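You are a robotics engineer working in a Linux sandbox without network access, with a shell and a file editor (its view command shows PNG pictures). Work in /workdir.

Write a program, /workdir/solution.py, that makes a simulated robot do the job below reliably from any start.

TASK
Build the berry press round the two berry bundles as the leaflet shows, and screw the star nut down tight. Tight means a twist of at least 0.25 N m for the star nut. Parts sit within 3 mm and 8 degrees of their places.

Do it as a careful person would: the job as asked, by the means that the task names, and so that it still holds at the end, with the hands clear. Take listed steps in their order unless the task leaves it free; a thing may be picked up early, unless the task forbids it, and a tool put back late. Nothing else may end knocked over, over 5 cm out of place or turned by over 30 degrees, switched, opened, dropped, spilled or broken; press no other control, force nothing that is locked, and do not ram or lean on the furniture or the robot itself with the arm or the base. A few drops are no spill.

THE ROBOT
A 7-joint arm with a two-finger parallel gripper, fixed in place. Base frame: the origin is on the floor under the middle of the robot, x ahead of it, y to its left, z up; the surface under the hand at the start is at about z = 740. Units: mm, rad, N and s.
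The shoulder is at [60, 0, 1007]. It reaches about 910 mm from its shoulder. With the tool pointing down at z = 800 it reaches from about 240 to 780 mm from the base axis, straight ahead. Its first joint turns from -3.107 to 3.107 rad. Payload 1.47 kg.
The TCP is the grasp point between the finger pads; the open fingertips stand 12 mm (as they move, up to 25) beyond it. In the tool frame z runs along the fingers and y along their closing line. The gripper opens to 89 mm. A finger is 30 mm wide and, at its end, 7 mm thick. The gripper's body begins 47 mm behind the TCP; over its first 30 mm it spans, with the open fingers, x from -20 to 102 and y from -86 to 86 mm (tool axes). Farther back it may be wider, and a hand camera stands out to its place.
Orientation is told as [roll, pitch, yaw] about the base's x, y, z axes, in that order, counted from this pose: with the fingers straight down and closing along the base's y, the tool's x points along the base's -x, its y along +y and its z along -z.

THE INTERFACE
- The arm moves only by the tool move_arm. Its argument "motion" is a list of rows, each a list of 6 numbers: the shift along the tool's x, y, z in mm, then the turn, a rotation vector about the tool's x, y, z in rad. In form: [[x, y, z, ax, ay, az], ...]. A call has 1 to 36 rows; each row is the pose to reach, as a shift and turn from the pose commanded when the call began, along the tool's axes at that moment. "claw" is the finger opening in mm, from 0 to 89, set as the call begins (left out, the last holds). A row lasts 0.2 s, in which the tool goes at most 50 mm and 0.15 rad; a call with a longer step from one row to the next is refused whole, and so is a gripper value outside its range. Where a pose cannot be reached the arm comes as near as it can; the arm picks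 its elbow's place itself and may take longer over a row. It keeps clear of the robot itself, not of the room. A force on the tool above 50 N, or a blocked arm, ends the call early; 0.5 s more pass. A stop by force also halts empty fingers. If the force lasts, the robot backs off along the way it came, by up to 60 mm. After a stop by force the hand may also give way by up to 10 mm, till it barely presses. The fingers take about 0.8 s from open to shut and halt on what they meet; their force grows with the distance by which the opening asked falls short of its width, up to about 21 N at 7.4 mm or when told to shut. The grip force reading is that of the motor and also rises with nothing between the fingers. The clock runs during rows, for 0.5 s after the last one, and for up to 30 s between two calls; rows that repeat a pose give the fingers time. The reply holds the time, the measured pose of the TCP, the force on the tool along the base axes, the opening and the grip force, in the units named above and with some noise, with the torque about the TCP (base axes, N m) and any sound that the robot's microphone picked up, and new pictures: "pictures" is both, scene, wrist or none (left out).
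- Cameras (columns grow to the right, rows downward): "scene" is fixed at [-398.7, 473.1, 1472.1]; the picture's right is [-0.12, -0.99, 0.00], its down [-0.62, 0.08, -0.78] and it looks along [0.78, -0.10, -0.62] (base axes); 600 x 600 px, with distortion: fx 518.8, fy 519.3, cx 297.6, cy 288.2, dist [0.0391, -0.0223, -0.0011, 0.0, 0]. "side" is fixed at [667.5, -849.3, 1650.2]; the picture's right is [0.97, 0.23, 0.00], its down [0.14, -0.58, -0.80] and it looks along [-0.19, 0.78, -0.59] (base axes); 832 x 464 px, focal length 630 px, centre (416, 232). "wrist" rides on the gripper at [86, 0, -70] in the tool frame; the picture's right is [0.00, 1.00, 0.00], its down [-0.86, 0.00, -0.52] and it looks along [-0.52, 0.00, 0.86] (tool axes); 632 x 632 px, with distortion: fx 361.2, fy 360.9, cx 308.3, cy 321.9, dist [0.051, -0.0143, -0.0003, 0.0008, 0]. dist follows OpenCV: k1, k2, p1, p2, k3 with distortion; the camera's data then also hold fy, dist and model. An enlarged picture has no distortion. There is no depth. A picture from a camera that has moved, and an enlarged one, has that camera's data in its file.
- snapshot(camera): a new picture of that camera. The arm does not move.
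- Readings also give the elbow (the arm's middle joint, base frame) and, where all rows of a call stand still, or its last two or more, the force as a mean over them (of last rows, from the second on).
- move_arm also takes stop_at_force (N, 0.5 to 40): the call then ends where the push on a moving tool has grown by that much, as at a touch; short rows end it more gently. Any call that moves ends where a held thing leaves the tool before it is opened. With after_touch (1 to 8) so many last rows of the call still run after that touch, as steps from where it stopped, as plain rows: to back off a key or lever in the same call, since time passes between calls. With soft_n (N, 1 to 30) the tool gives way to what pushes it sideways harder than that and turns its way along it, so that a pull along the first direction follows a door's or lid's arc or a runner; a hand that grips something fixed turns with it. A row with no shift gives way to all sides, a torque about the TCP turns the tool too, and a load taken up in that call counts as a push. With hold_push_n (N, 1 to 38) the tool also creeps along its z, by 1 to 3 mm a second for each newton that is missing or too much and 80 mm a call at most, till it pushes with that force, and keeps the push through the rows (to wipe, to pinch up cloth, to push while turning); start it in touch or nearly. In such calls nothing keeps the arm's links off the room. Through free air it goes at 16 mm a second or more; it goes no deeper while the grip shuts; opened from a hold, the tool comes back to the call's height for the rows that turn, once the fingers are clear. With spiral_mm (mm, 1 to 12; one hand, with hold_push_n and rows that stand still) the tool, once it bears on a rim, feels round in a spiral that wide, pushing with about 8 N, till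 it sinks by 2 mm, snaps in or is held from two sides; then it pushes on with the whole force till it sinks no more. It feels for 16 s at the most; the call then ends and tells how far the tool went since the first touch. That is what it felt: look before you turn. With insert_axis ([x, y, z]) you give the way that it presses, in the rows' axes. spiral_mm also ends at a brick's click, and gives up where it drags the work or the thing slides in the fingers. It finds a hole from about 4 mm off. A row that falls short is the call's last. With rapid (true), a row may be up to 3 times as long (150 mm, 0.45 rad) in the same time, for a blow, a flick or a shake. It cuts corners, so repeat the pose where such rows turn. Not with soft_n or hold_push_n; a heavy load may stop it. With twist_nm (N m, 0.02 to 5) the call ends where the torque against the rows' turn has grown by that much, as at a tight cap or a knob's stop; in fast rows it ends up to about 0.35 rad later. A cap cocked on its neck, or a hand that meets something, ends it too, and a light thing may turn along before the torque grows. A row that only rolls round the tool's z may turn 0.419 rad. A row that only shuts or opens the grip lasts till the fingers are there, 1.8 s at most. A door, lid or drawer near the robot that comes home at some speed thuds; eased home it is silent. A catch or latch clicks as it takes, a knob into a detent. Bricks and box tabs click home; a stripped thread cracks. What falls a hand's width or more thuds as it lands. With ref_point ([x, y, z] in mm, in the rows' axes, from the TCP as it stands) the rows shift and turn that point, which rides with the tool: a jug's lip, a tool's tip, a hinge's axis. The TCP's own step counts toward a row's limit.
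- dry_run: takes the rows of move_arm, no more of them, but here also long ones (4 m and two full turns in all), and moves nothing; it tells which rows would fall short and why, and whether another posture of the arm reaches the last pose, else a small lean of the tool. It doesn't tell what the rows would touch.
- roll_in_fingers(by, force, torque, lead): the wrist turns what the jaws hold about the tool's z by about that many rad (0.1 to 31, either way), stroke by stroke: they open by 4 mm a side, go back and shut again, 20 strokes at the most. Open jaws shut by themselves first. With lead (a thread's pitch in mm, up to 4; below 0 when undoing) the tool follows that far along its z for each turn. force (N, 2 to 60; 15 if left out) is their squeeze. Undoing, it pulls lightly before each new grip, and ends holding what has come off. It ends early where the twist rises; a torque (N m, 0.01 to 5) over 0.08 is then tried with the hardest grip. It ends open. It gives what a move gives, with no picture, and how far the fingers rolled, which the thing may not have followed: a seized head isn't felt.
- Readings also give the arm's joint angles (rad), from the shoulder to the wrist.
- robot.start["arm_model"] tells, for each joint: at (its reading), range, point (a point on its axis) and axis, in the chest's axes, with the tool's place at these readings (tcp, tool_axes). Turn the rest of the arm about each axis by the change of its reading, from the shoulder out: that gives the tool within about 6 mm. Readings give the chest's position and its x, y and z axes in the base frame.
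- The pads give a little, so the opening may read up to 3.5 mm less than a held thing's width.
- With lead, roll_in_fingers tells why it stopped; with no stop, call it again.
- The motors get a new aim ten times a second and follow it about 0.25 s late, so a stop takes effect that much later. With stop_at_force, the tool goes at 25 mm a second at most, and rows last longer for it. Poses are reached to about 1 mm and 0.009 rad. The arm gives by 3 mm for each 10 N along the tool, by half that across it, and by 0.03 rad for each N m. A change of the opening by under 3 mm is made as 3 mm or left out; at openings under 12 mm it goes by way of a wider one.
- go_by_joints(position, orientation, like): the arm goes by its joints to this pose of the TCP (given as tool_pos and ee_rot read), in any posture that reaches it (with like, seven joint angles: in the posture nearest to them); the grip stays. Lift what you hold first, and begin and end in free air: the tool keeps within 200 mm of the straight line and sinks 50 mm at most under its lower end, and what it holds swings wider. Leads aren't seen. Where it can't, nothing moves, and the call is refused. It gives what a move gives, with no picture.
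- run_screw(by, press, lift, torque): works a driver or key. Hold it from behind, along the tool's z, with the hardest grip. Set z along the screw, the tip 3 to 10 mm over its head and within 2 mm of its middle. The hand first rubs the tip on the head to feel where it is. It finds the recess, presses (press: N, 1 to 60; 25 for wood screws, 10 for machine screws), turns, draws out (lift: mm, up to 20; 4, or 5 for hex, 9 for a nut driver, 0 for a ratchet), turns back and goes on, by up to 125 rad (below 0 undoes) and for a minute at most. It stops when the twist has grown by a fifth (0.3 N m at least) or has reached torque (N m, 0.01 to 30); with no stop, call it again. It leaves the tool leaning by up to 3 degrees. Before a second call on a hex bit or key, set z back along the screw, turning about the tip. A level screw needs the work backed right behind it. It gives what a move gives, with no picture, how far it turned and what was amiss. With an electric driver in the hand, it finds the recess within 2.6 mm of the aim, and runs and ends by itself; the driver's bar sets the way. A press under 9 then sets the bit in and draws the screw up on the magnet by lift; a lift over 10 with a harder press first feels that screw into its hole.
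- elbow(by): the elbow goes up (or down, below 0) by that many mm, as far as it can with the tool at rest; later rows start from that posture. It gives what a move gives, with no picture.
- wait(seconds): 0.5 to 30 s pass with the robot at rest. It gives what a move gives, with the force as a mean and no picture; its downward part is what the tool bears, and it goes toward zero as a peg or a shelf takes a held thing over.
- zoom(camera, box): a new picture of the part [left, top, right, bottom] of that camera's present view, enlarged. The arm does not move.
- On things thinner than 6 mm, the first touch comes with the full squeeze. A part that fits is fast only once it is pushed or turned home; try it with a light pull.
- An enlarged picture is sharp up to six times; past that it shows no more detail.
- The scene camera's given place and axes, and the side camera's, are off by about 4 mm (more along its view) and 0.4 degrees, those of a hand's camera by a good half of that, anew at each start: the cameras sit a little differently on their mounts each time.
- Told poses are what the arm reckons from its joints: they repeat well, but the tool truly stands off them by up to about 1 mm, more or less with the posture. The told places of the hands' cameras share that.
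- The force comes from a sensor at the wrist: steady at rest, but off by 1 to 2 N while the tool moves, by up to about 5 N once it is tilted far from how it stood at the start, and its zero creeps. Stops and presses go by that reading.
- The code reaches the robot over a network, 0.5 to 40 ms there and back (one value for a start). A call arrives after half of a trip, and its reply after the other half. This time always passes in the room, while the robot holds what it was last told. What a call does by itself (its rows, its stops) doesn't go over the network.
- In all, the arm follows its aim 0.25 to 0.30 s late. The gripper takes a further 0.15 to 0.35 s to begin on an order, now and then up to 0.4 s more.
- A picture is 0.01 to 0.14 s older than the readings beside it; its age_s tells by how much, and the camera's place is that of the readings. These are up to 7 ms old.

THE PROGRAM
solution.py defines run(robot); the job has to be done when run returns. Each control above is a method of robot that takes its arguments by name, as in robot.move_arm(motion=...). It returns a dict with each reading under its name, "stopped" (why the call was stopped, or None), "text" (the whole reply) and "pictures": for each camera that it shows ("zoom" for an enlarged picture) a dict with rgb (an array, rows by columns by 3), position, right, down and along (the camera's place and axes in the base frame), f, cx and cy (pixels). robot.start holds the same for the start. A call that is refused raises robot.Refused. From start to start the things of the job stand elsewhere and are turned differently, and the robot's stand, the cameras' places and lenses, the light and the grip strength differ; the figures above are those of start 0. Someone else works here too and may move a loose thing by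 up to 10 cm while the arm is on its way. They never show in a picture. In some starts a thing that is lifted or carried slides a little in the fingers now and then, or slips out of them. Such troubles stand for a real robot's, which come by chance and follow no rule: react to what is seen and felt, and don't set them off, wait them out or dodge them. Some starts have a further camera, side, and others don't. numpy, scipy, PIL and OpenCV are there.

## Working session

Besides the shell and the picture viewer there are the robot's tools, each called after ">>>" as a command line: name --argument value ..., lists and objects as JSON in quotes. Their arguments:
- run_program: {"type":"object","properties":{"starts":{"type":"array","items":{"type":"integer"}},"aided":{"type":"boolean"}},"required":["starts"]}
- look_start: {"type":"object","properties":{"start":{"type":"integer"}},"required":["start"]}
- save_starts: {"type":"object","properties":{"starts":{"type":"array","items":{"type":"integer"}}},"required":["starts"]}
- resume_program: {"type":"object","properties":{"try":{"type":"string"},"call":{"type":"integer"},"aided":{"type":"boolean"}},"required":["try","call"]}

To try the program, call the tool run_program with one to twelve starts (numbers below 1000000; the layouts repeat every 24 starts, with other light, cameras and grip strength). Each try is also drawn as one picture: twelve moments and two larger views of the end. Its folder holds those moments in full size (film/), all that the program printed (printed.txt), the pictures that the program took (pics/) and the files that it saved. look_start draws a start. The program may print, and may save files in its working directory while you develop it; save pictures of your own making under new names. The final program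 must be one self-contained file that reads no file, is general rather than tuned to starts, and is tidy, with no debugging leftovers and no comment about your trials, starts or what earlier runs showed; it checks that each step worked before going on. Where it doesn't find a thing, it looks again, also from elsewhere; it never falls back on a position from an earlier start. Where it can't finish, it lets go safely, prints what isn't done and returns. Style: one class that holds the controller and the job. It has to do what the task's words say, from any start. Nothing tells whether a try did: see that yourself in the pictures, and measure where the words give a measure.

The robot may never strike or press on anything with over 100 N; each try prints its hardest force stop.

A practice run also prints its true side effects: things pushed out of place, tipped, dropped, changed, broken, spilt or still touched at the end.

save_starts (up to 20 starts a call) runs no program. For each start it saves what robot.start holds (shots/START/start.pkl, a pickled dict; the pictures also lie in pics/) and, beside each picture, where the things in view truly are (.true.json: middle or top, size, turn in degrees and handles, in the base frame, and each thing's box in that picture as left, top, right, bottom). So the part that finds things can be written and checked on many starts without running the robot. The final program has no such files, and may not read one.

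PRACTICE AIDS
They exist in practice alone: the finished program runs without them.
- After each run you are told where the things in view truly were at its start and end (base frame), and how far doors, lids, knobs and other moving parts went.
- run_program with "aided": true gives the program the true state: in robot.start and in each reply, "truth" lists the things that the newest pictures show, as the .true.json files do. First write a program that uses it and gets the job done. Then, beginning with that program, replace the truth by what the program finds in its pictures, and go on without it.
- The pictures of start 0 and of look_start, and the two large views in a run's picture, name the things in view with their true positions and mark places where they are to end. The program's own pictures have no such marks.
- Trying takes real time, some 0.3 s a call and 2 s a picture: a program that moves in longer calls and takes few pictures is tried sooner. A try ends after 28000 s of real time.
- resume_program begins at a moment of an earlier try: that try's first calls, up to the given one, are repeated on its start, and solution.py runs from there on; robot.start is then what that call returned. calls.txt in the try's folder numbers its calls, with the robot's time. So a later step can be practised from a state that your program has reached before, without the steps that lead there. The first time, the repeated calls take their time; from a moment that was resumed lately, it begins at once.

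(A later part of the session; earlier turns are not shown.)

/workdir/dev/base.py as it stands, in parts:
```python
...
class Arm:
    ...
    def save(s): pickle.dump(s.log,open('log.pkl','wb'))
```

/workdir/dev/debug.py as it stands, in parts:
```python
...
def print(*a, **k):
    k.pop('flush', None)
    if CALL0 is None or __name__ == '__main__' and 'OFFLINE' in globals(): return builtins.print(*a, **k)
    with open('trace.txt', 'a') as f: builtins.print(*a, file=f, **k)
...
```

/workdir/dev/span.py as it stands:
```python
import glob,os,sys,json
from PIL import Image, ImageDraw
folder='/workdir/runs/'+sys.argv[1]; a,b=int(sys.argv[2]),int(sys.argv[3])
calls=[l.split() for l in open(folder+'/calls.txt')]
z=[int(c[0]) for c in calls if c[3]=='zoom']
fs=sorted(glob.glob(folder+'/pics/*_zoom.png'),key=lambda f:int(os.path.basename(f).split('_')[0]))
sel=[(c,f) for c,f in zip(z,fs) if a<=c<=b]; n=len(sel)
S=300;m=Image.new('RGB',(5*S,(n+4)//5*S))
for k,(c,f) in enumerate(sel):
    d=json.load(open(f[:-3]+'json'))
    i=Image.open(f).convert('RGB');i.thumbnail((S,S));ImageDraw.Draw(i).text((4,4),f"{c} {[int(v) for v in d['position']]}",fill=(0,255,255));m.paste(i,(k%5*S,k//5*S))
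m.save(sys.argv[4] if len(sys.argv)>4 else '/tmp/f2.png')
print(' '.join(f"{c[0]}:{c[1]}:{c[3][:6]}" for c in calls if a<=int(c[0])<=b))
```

```bash
cd /workdir; cmp solution.py dev/final_050.py && echo same; cat dev/episodes.py; rm -f /tmp/ep*.png; python dev/episodes.py 050; ls /tmp/ep*.png; python - <<'E'
import glob,os
from PIL import Image, ImageDraw
m=Image.new('RGB',(6*260,4*260))
for k,run in enumerate(sorted(glob.glob('/workdir/runs/050_start*'))):
    f=sorted(glob.glob(run+'/pics/*_zoom.png'),key=lambda f:int(os.path.basename(f).split('_')[0]))[-1]
    i=Image.open(f).convert('RGB').resize((260,260)); ImageDraw.Draw(i).text((4,4),run[-3:],fill=(0,255,255)); m.paste(i,(k%6*260,k//6*520))
    g=sorted(glob.glob(run+'/film/*'))
    g=[x for x in g if 'scene' in x and x.endswith(('png','jpg'))] or [x for x in g if x.endswith(('png','jpg'))]
    m.paste(Image.open(g[-1]).convert('RGB').resize((260,260)),(k%6*260,k//6*520+260))
    calls=[l.split() for l in open(run+'/calls.txt')]
    print(run[-3:],[round(float(c[1])-float(p[1])) for p,c in zip(calls,calls[1:]) if c[3].startswith('roll')])
m.save('/tmp/ends.png')
E
```

```text
same
"""Lists the moments at which a run had to look afresh for a part, and draws the pictures round them."""
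import glob, json, os, sys
from PIL import Image, ImageDraw
rows = []
for folder in sorted(glob.glob(f'runs/{sys.argv[1]}_start*')):
    calls = [line.split() for line in open(folder + '/calls.txt')]
    zooms = [(int(c[0]), float(c[1])) for c in calls if c[3] == 'zoom']
    files = sorted(glob.glob(folder + '/pics/*_zoom.png'), key=lambda f: int(os.path.basename(f).split('_')[0]))
    assert len(files) == len(zooms), (folder, len(files), len(zooms))
    data = [json.load(open(f[:-3] + 'json')) for f in files]
    wide = [d['position'][2] > 985 and d['f'] < 1150 for d in data]
    first = next(k for k in range(len(data)) if data[k]['position'][2] < 930)
    k, found = first, []
    while k < len(data) - 2:
        if all(wide[k:k + 3]):
            end = k
            while end < len(data) and wide[end]:
                end += 1
            found.append((k, end))
            k = end
        else:
            k += 1
    print(folder, len(calls), [(zooms[a][0], zooms[a][1], b - a, int(data[a]['position'][2])) for a, b in found])
    for a, b in found:
        rows.append([(folder[-3:] + ' c%d' % zooms[j][0], files[j]) for j in (a - 3, a - 2, a - 1, a, a + 1, b - 1)])
S = 250
for page in range(0, len(rows), 7):
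    part = rows[page:page + 7]
    sheet = Image.new('RGB', (6 * S, len(part) * S))
    for r, row in enumerate(part):
        for c, (label, f) in enumerate(row):
            picture = Image.open(f).convert('RGB')
            picture.thumbnail((S, S))
            ImageDraw.Draw(picture).text((4, 4), label, fill=(0, 0, 255))
            sheet.paste(picture, (c * S, r * S))
    sheet.save(f'/tmp/ep{page // 7}.png')
print(len(rows))
runs/050_start324 522 [(379, 693.3, 5, 1169), (436, 824.9, 4, 1169)]
runs/050_start325 559 [(427, 758.6, 5, 1170)]
runs/050_start326 468 [(287, 535.6, 4, 1082)]
runs/050_start327 537 [(84, 134.8, 4, 1170)]
runs/050_start328 531 []
runs/050_start329 560 []
runs/050_start330 491 []
runs/050_start331 483 []
runs/050_start332 657 [(68, 114.5, 4, 1170), (90, 157.0, 3, 1096), (161, 299.9, 4, 1170), (545, 1037.7, 4, 1096)]
runs/050_start333 493 []
runs/050_start334 469 []
runs/050_start335 495 [(350, 638.5, 4, 1096)]
10
/tmp/ep0.png
/tmp/ep1.png
324 [51, 54, 48, 12]
325 [53, 53, 48, 12]
326 [54, 54, 49, 13]
327 [53, 52, 48, 13]
328 [53, 54, 47, 13]
329 [52, 53, 49, 13]
330 [52, 53, 49, 13]
331 [52, 53, 49, 13]
332 [54, 54, 48, 13]
333 [52, 54, 48, 13]
334 [52, 52, 48, 13]
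335 [53, 55, 50, 13]
```

View /tmp/ends.png

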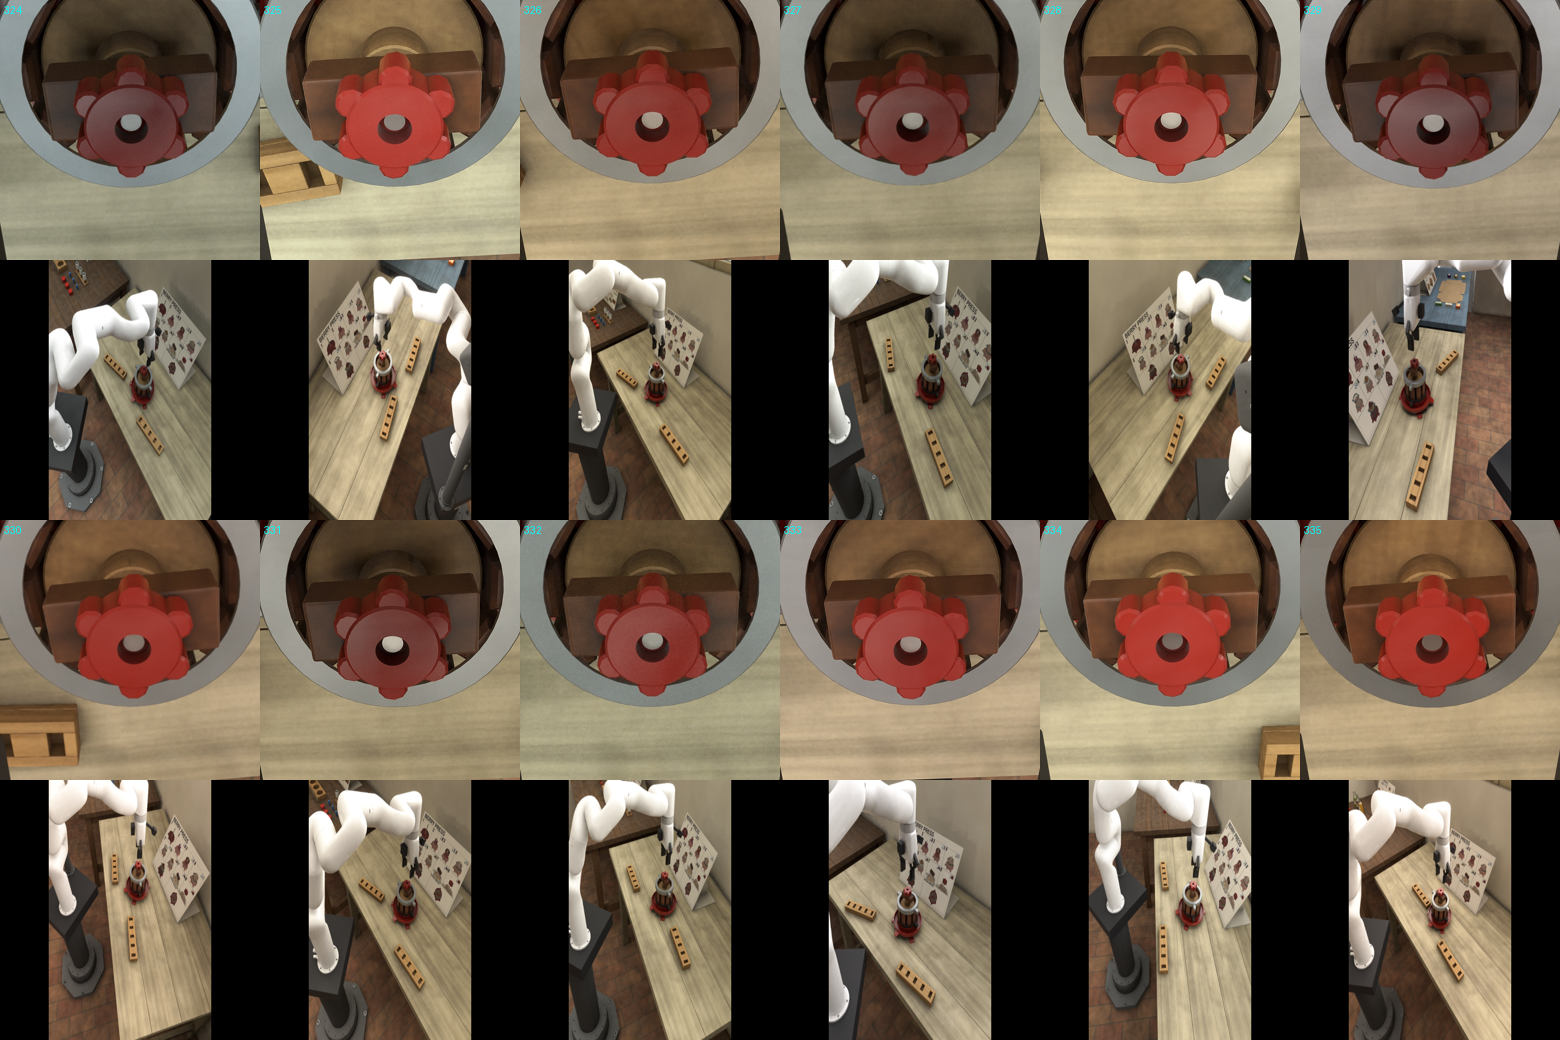

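View /tmp/ep0.png

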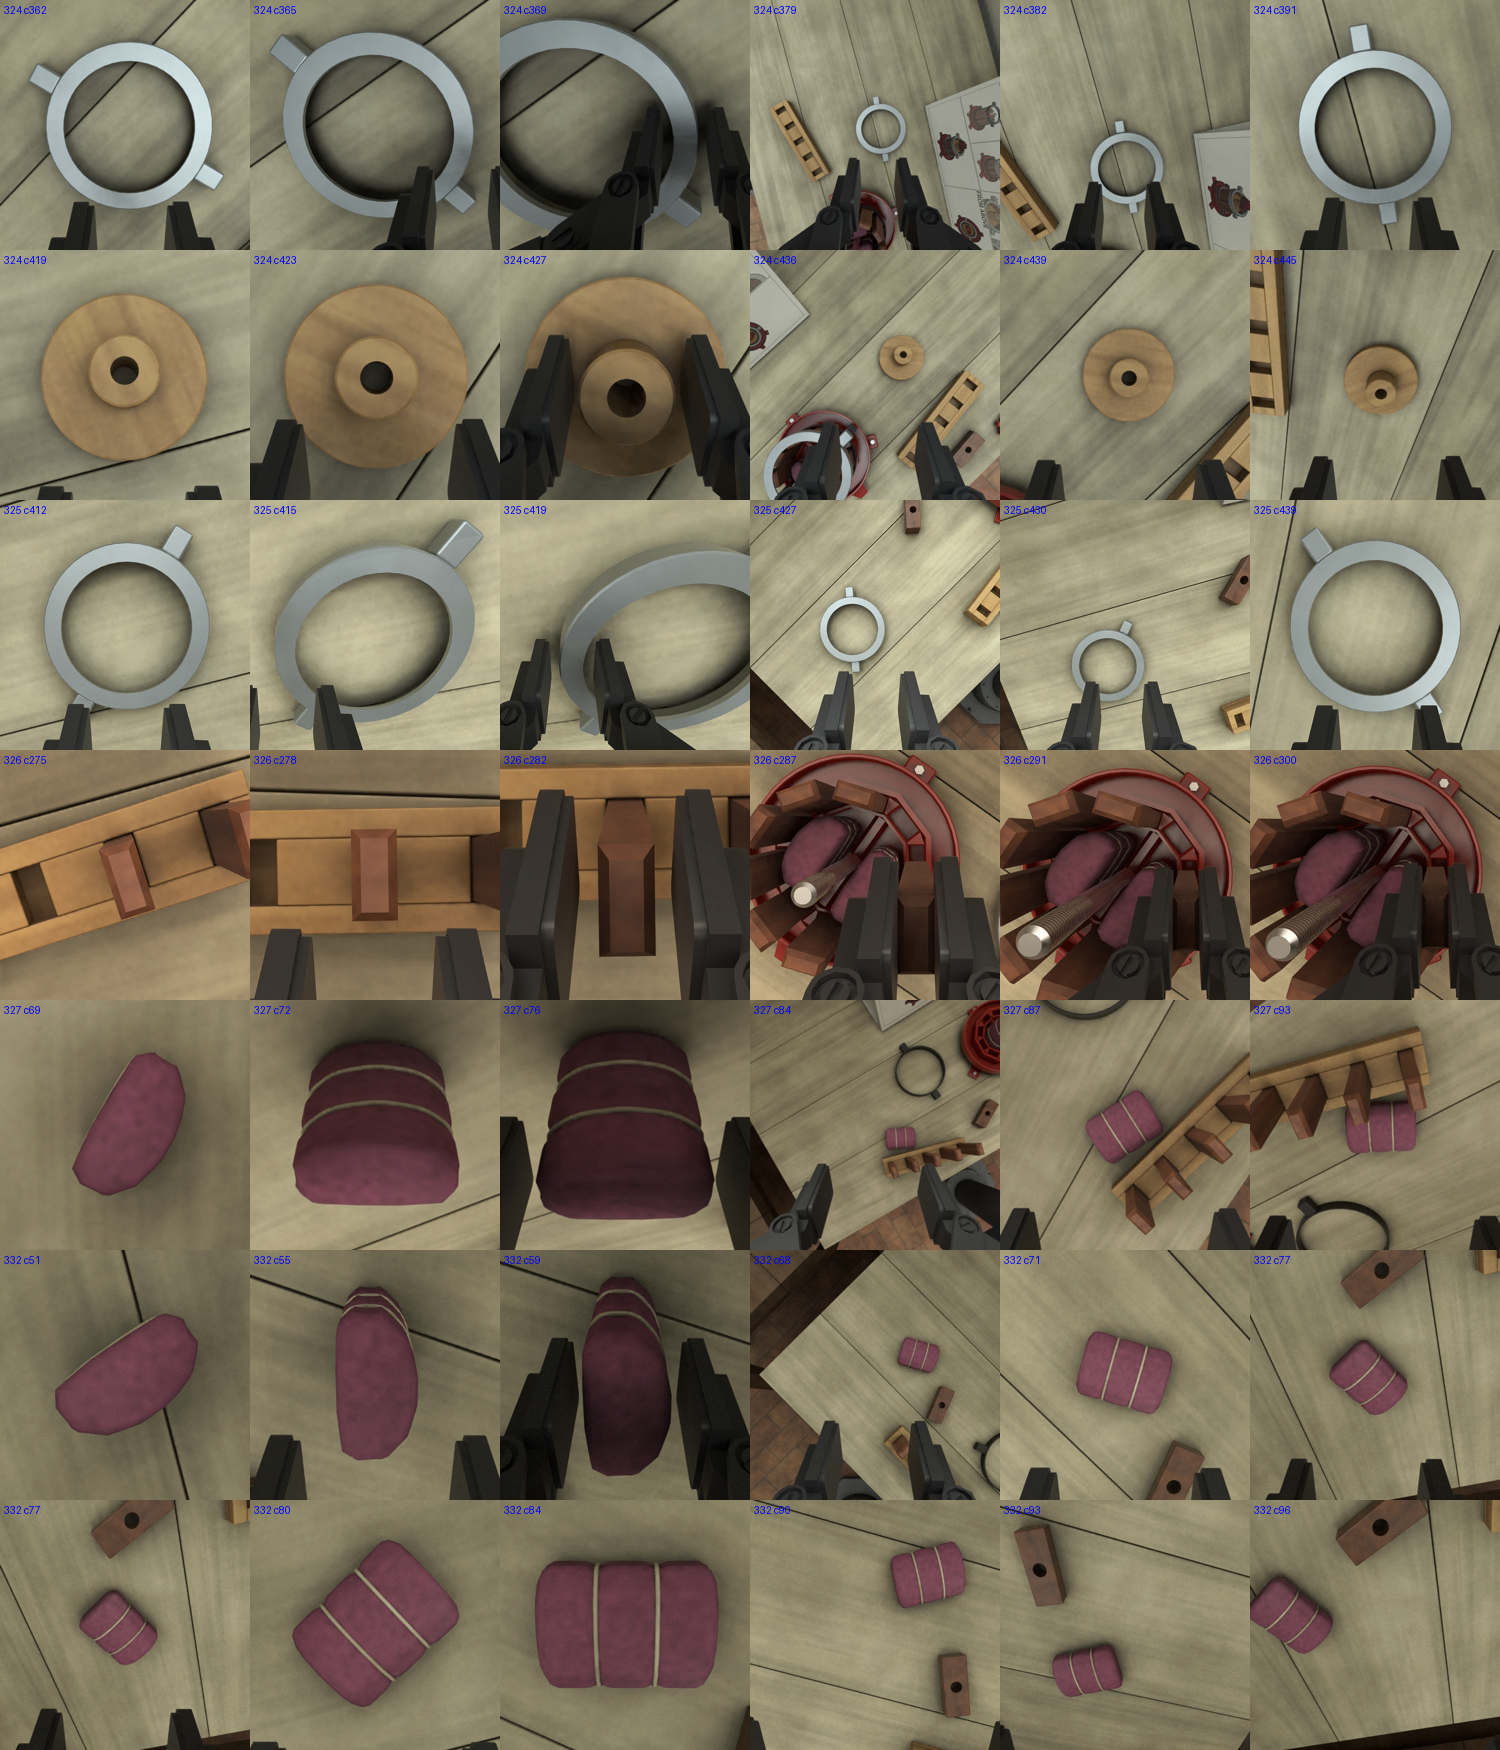

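View /tmp/ep1.png

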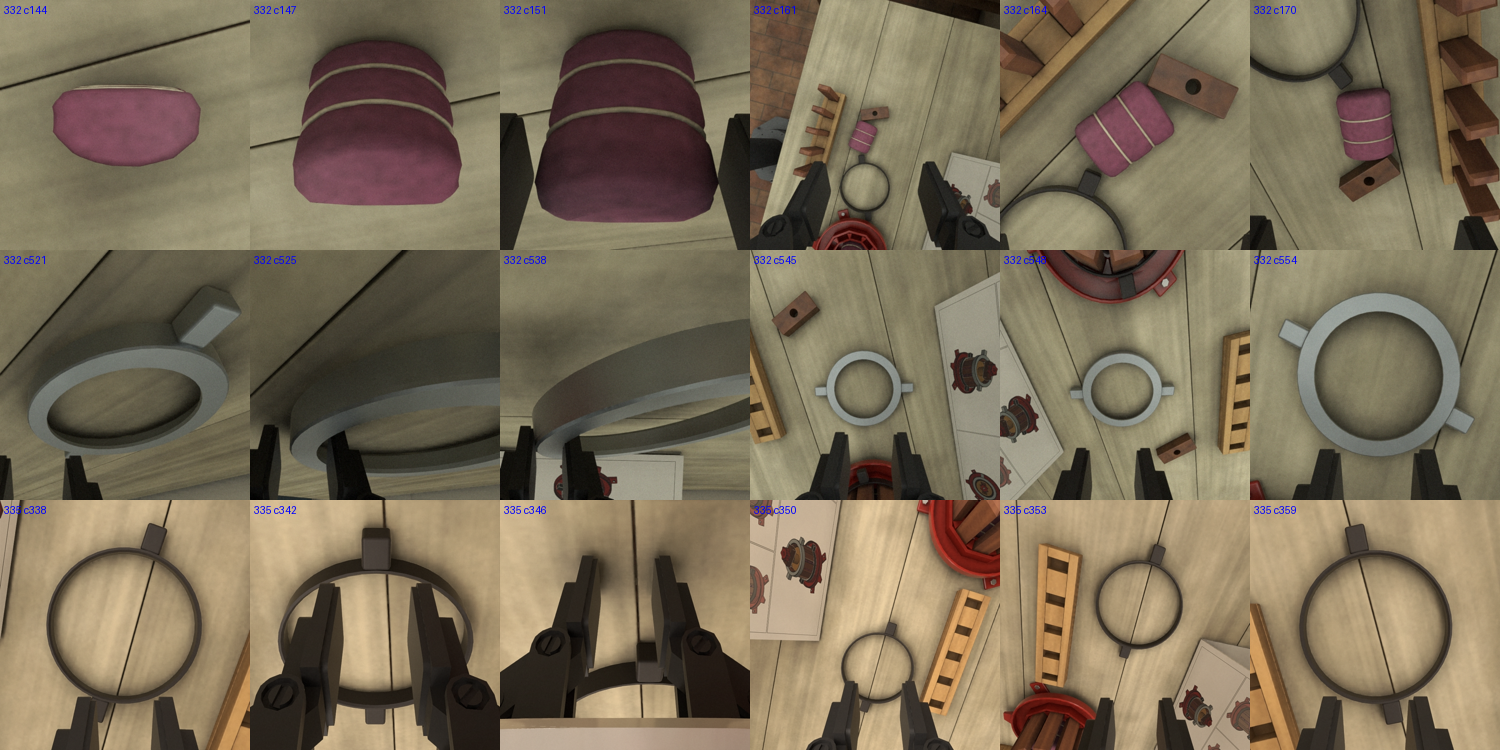

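```bash
cd /workdir && python dev/span.py 050_start326 280 312 /tmp/f2.png; python dev/span.py 050_start332 512 580 /tmp/f3.png; python - <<'E'
import glob,json,os
for s in (324,325,326,327,328,329,330,331,332,333,334,335):
    fs=sorted(glob.glob(f'runs/050_start{s}/pics/*_zoom.png'),key=lambda f:int(os.path.basename(f).split('_')[0]))
    print(s,len(fs),end='; ')
E
python dev/span.py 050_start329 40 420 /tmp/f4.png >/dev/null; python dev/span.py 050_start328 40 420 /tmp/f5.png >/dev/null; python - <<'E'
from PIL import Image
for n in (4,5):
    i=Image.open(f'/tmp/f{n}.png'); rows=i.height//300; S=130
    m=Image.new('RGB',(12*S,((rows*5+11)//12)*S))
    for k in range(rows*5): m.paste(i.crop((k%5*300,k//5*300,k%5*300+300,k//5*300+300)).resize((S,S)),(k%12*S,k//12*S))
    m.save(f'/tmp/g{n}.png')
E
```

```text
280:527.7:move_a 281:528.8:wait 282:528.8:zoom 283:530.3:move_a 284:532.1:move_a 285:534.5:go_by_ 286:535.5:wait 287:535.6:zoom 288:538.6:move_a 289:542.6:move_a 290:543.7:wait 291:543.7:zoom 292:545.8:move_a 293:547.9:move_a 294:550.9:move_a 295:551.9:wait 296:552.0:zoom 297:554.1:move_a 298:558.1:move_a 299:559.1:wait 300:559.1:zoom 301:561.3:move_a 302:564.1:move_a 303:565.3:move_a 304:566.9:move_a 305:567.9:wait 306:568.0:zoom 307:570.5:go_by_ 308:571.6:wait 309:571.6:zoom 310:586.9:go_by_ 311:587.9:wait 312:588.0:zoom
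512:961.2:wait 513:961.2:zoom 514:962.9:go_by_ 515:965.3:go_by_ 516:967.0:go_by_ 517:968.0:wait 518:968.0:zoom 519:974.4:go_by_ 520:975.4:wait 521:975.4:zoom 522:976.5:move_a 523:978.8:move_a 524:979.8:wait 525:979.8:zoom 526:981.3:move_a 527:983.4:move_a 528:989.4:move_a 529:995.5:move_a 530:1001.6:move_a 531:1007.0:move_a 532:1012.3:move_a 533:1013.2:move_a 534:1018.6:move_a 535:1024.0:move_a 536:1026.5:move_a 537:1027.5:wait 538:1027.5:zoom 539:1030.0:move_a 540:1031.6:move_a 541:1032.7:move_a 542:1034.3:move_a 543:1036.7:go_by_ 544:1037.7:wait 545:1037.7:zoom 546:1042.4:go_by_ 547:1043.4:wait 548:1043.4:zoom 549:1049.5:go_by_ 550:1050.5:wait 551:1050.5:zoom 552:1082.0:go_by_ 553:1083.1:wait 554:1083.1:zoom 555:1086.6:go_by_ 556:1087.6:wait 557:1087.6:zoom 558:1088.8:move_a 559:1091.5:move_a 560:1092.5:wait 561:1092.5:zoom 562:1094.3:move_a 563:1096.2:move_a 564:1101.4:move_a 565:1106.8:move_a 566:1112.1:move_a 567:1117.5:move_a 568:1118.6:move_a 569:1119.7:wait 570:1119.7:zoom 571:1121.2:move_a 572:1124.1:move_a 573:1125.2:wait 574:1125.2:zoom 575:1127.5:move_a 576:1128.5:move_a 577:1129.6:move_a 578:1131.2:move_a 579:1132.2:wait 580:1132.2:zoom
324 120; 325 126; 326 108; 327 121; 328 118; 329 124; 330 110; 331 110; 332 144; 333 110; 334 106; 335 112; 
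```

View /tmp/f2.png

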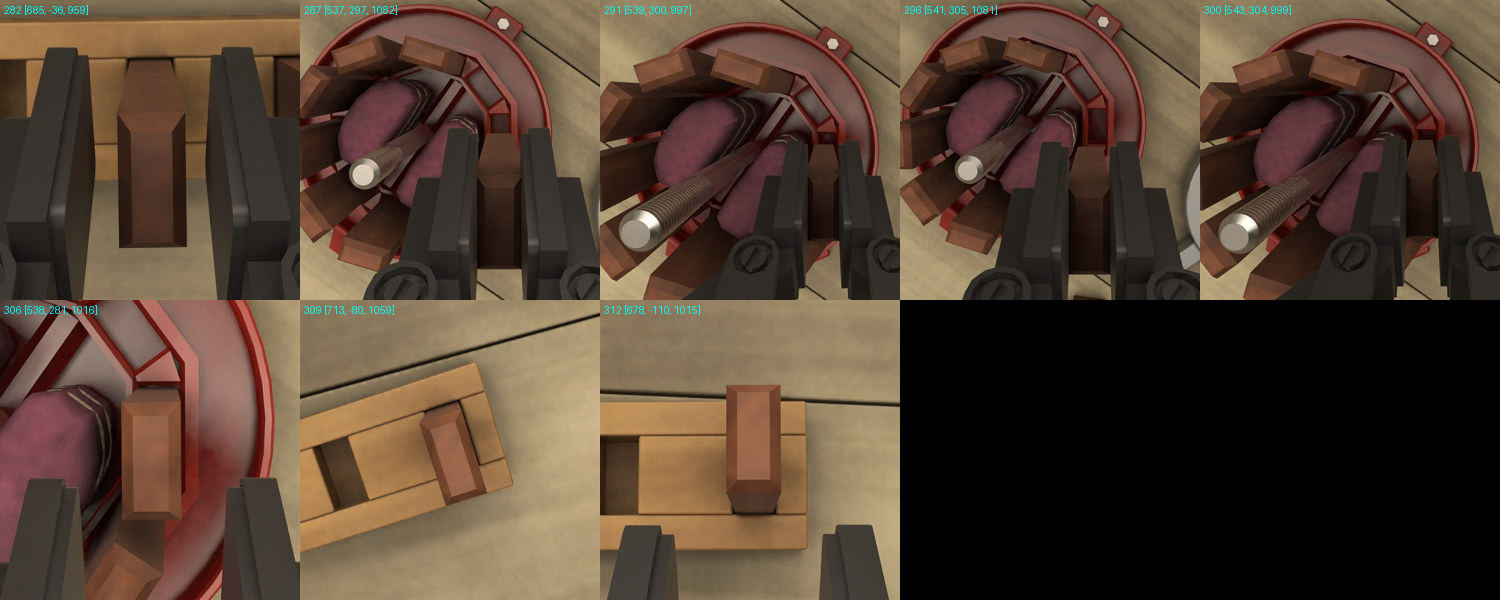

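View /tmp/f3.png

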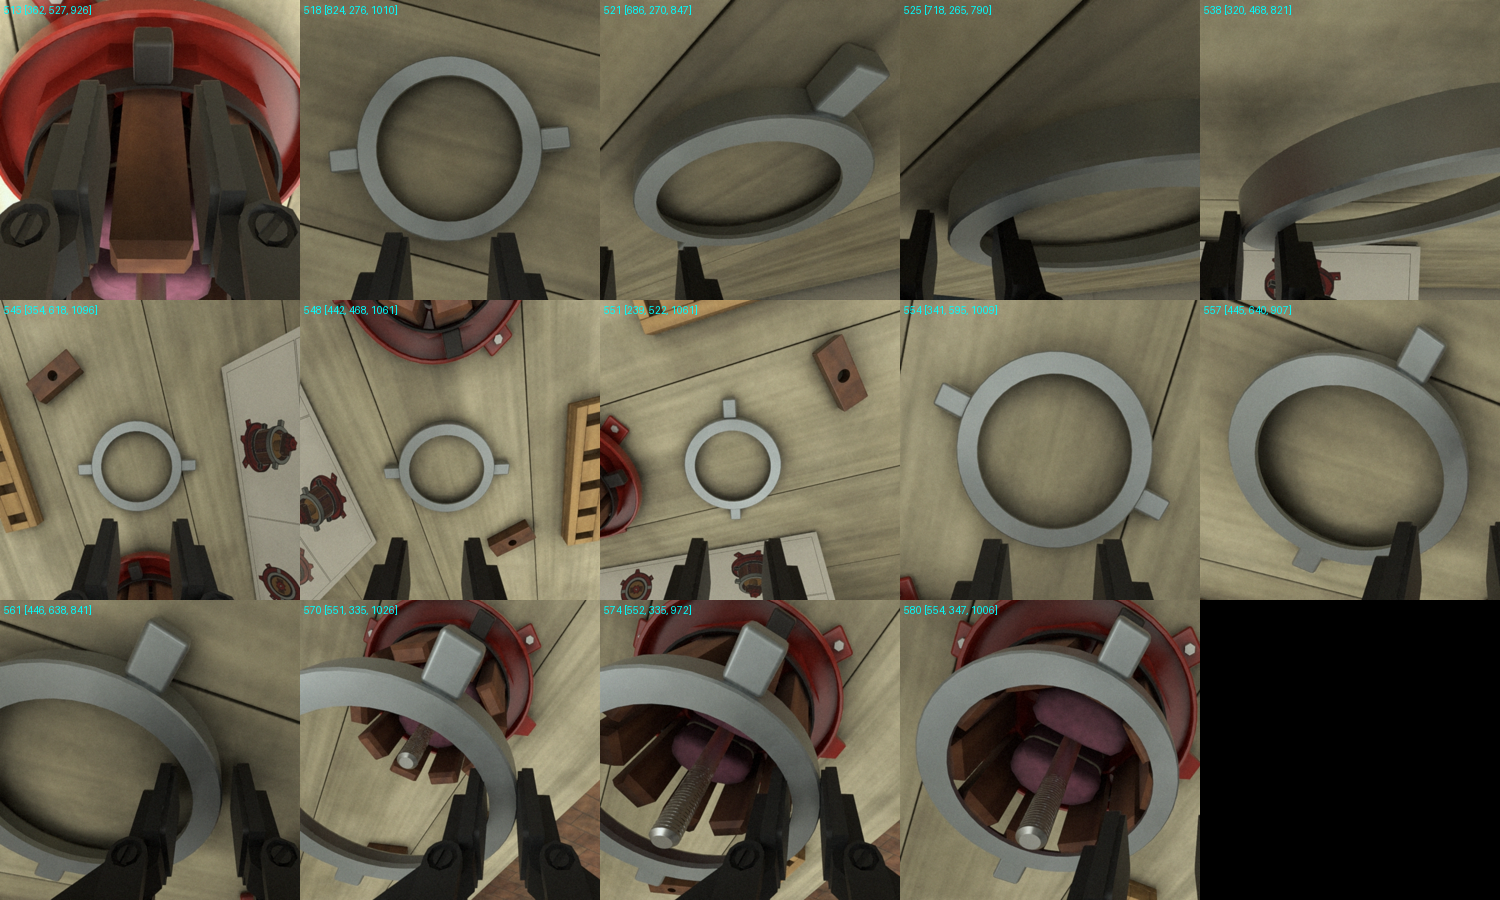

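View /tmp/g4.png

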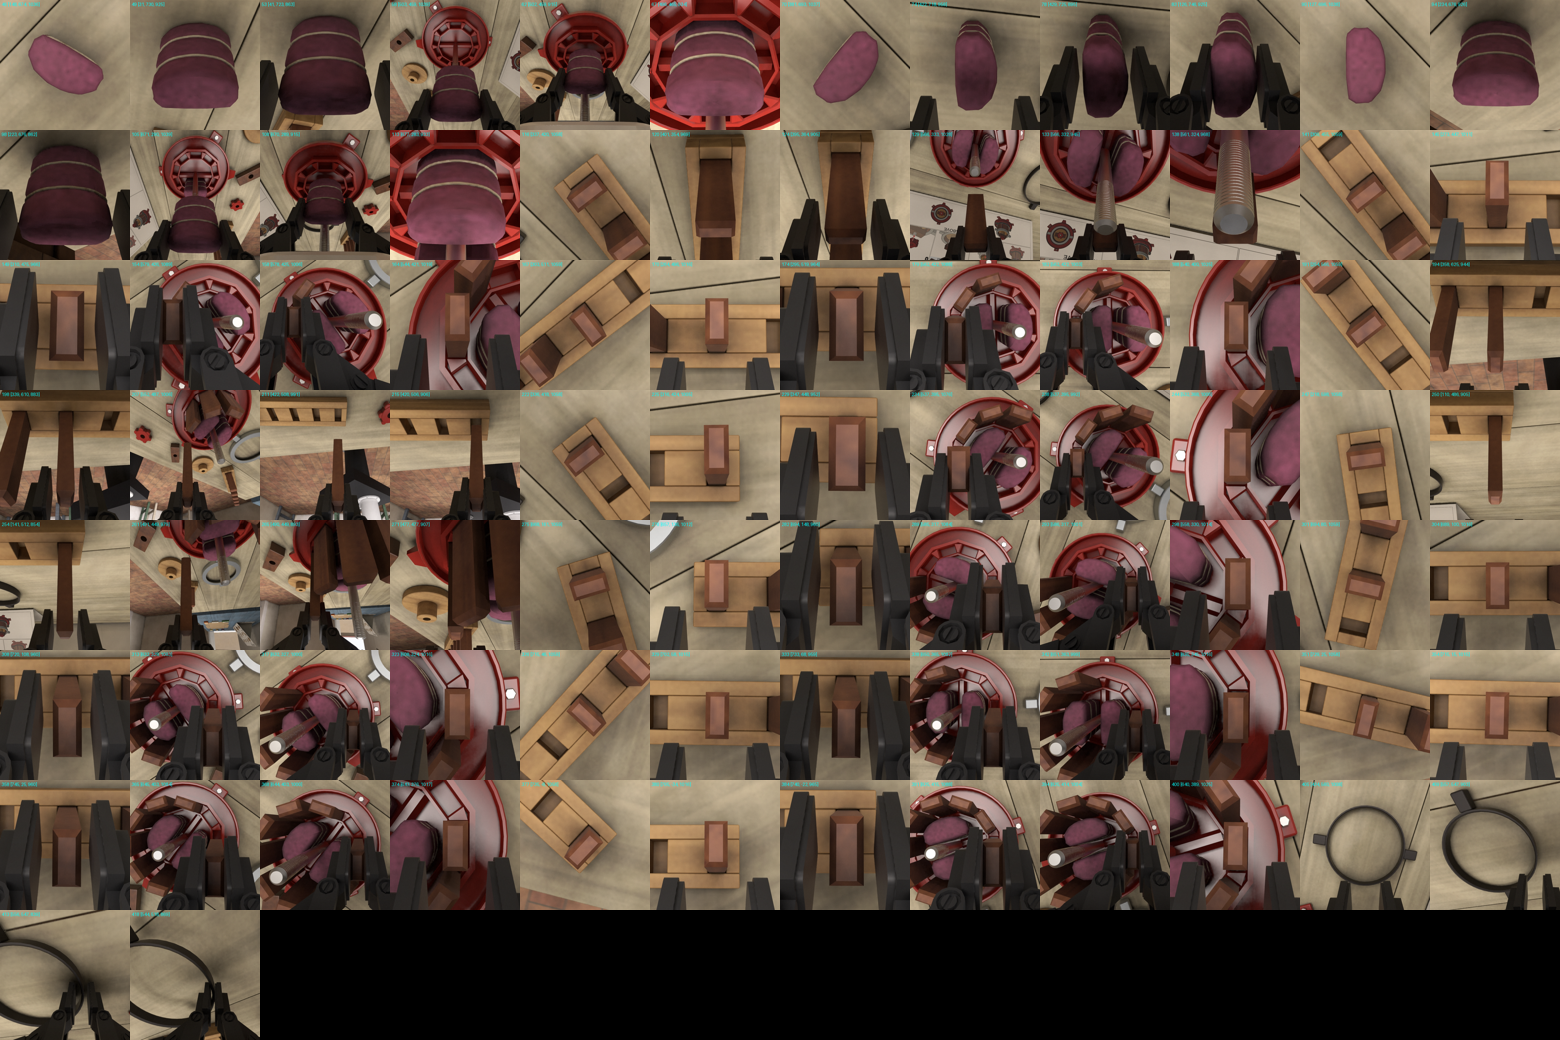

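View /tmp/g5.png

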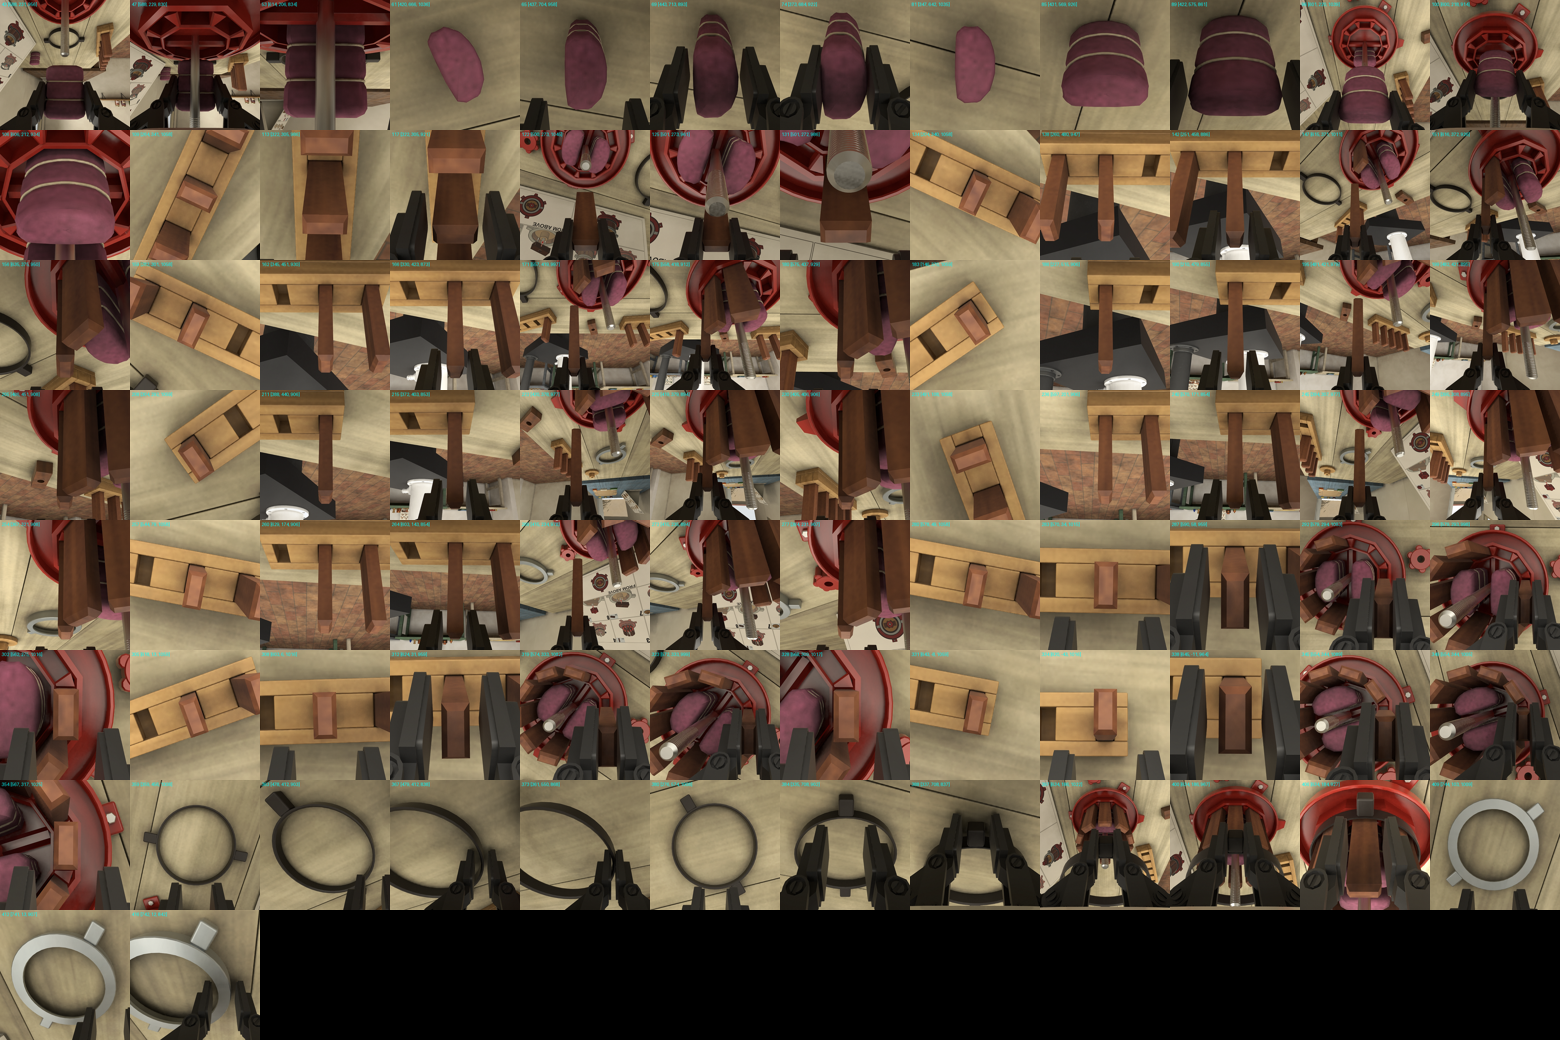

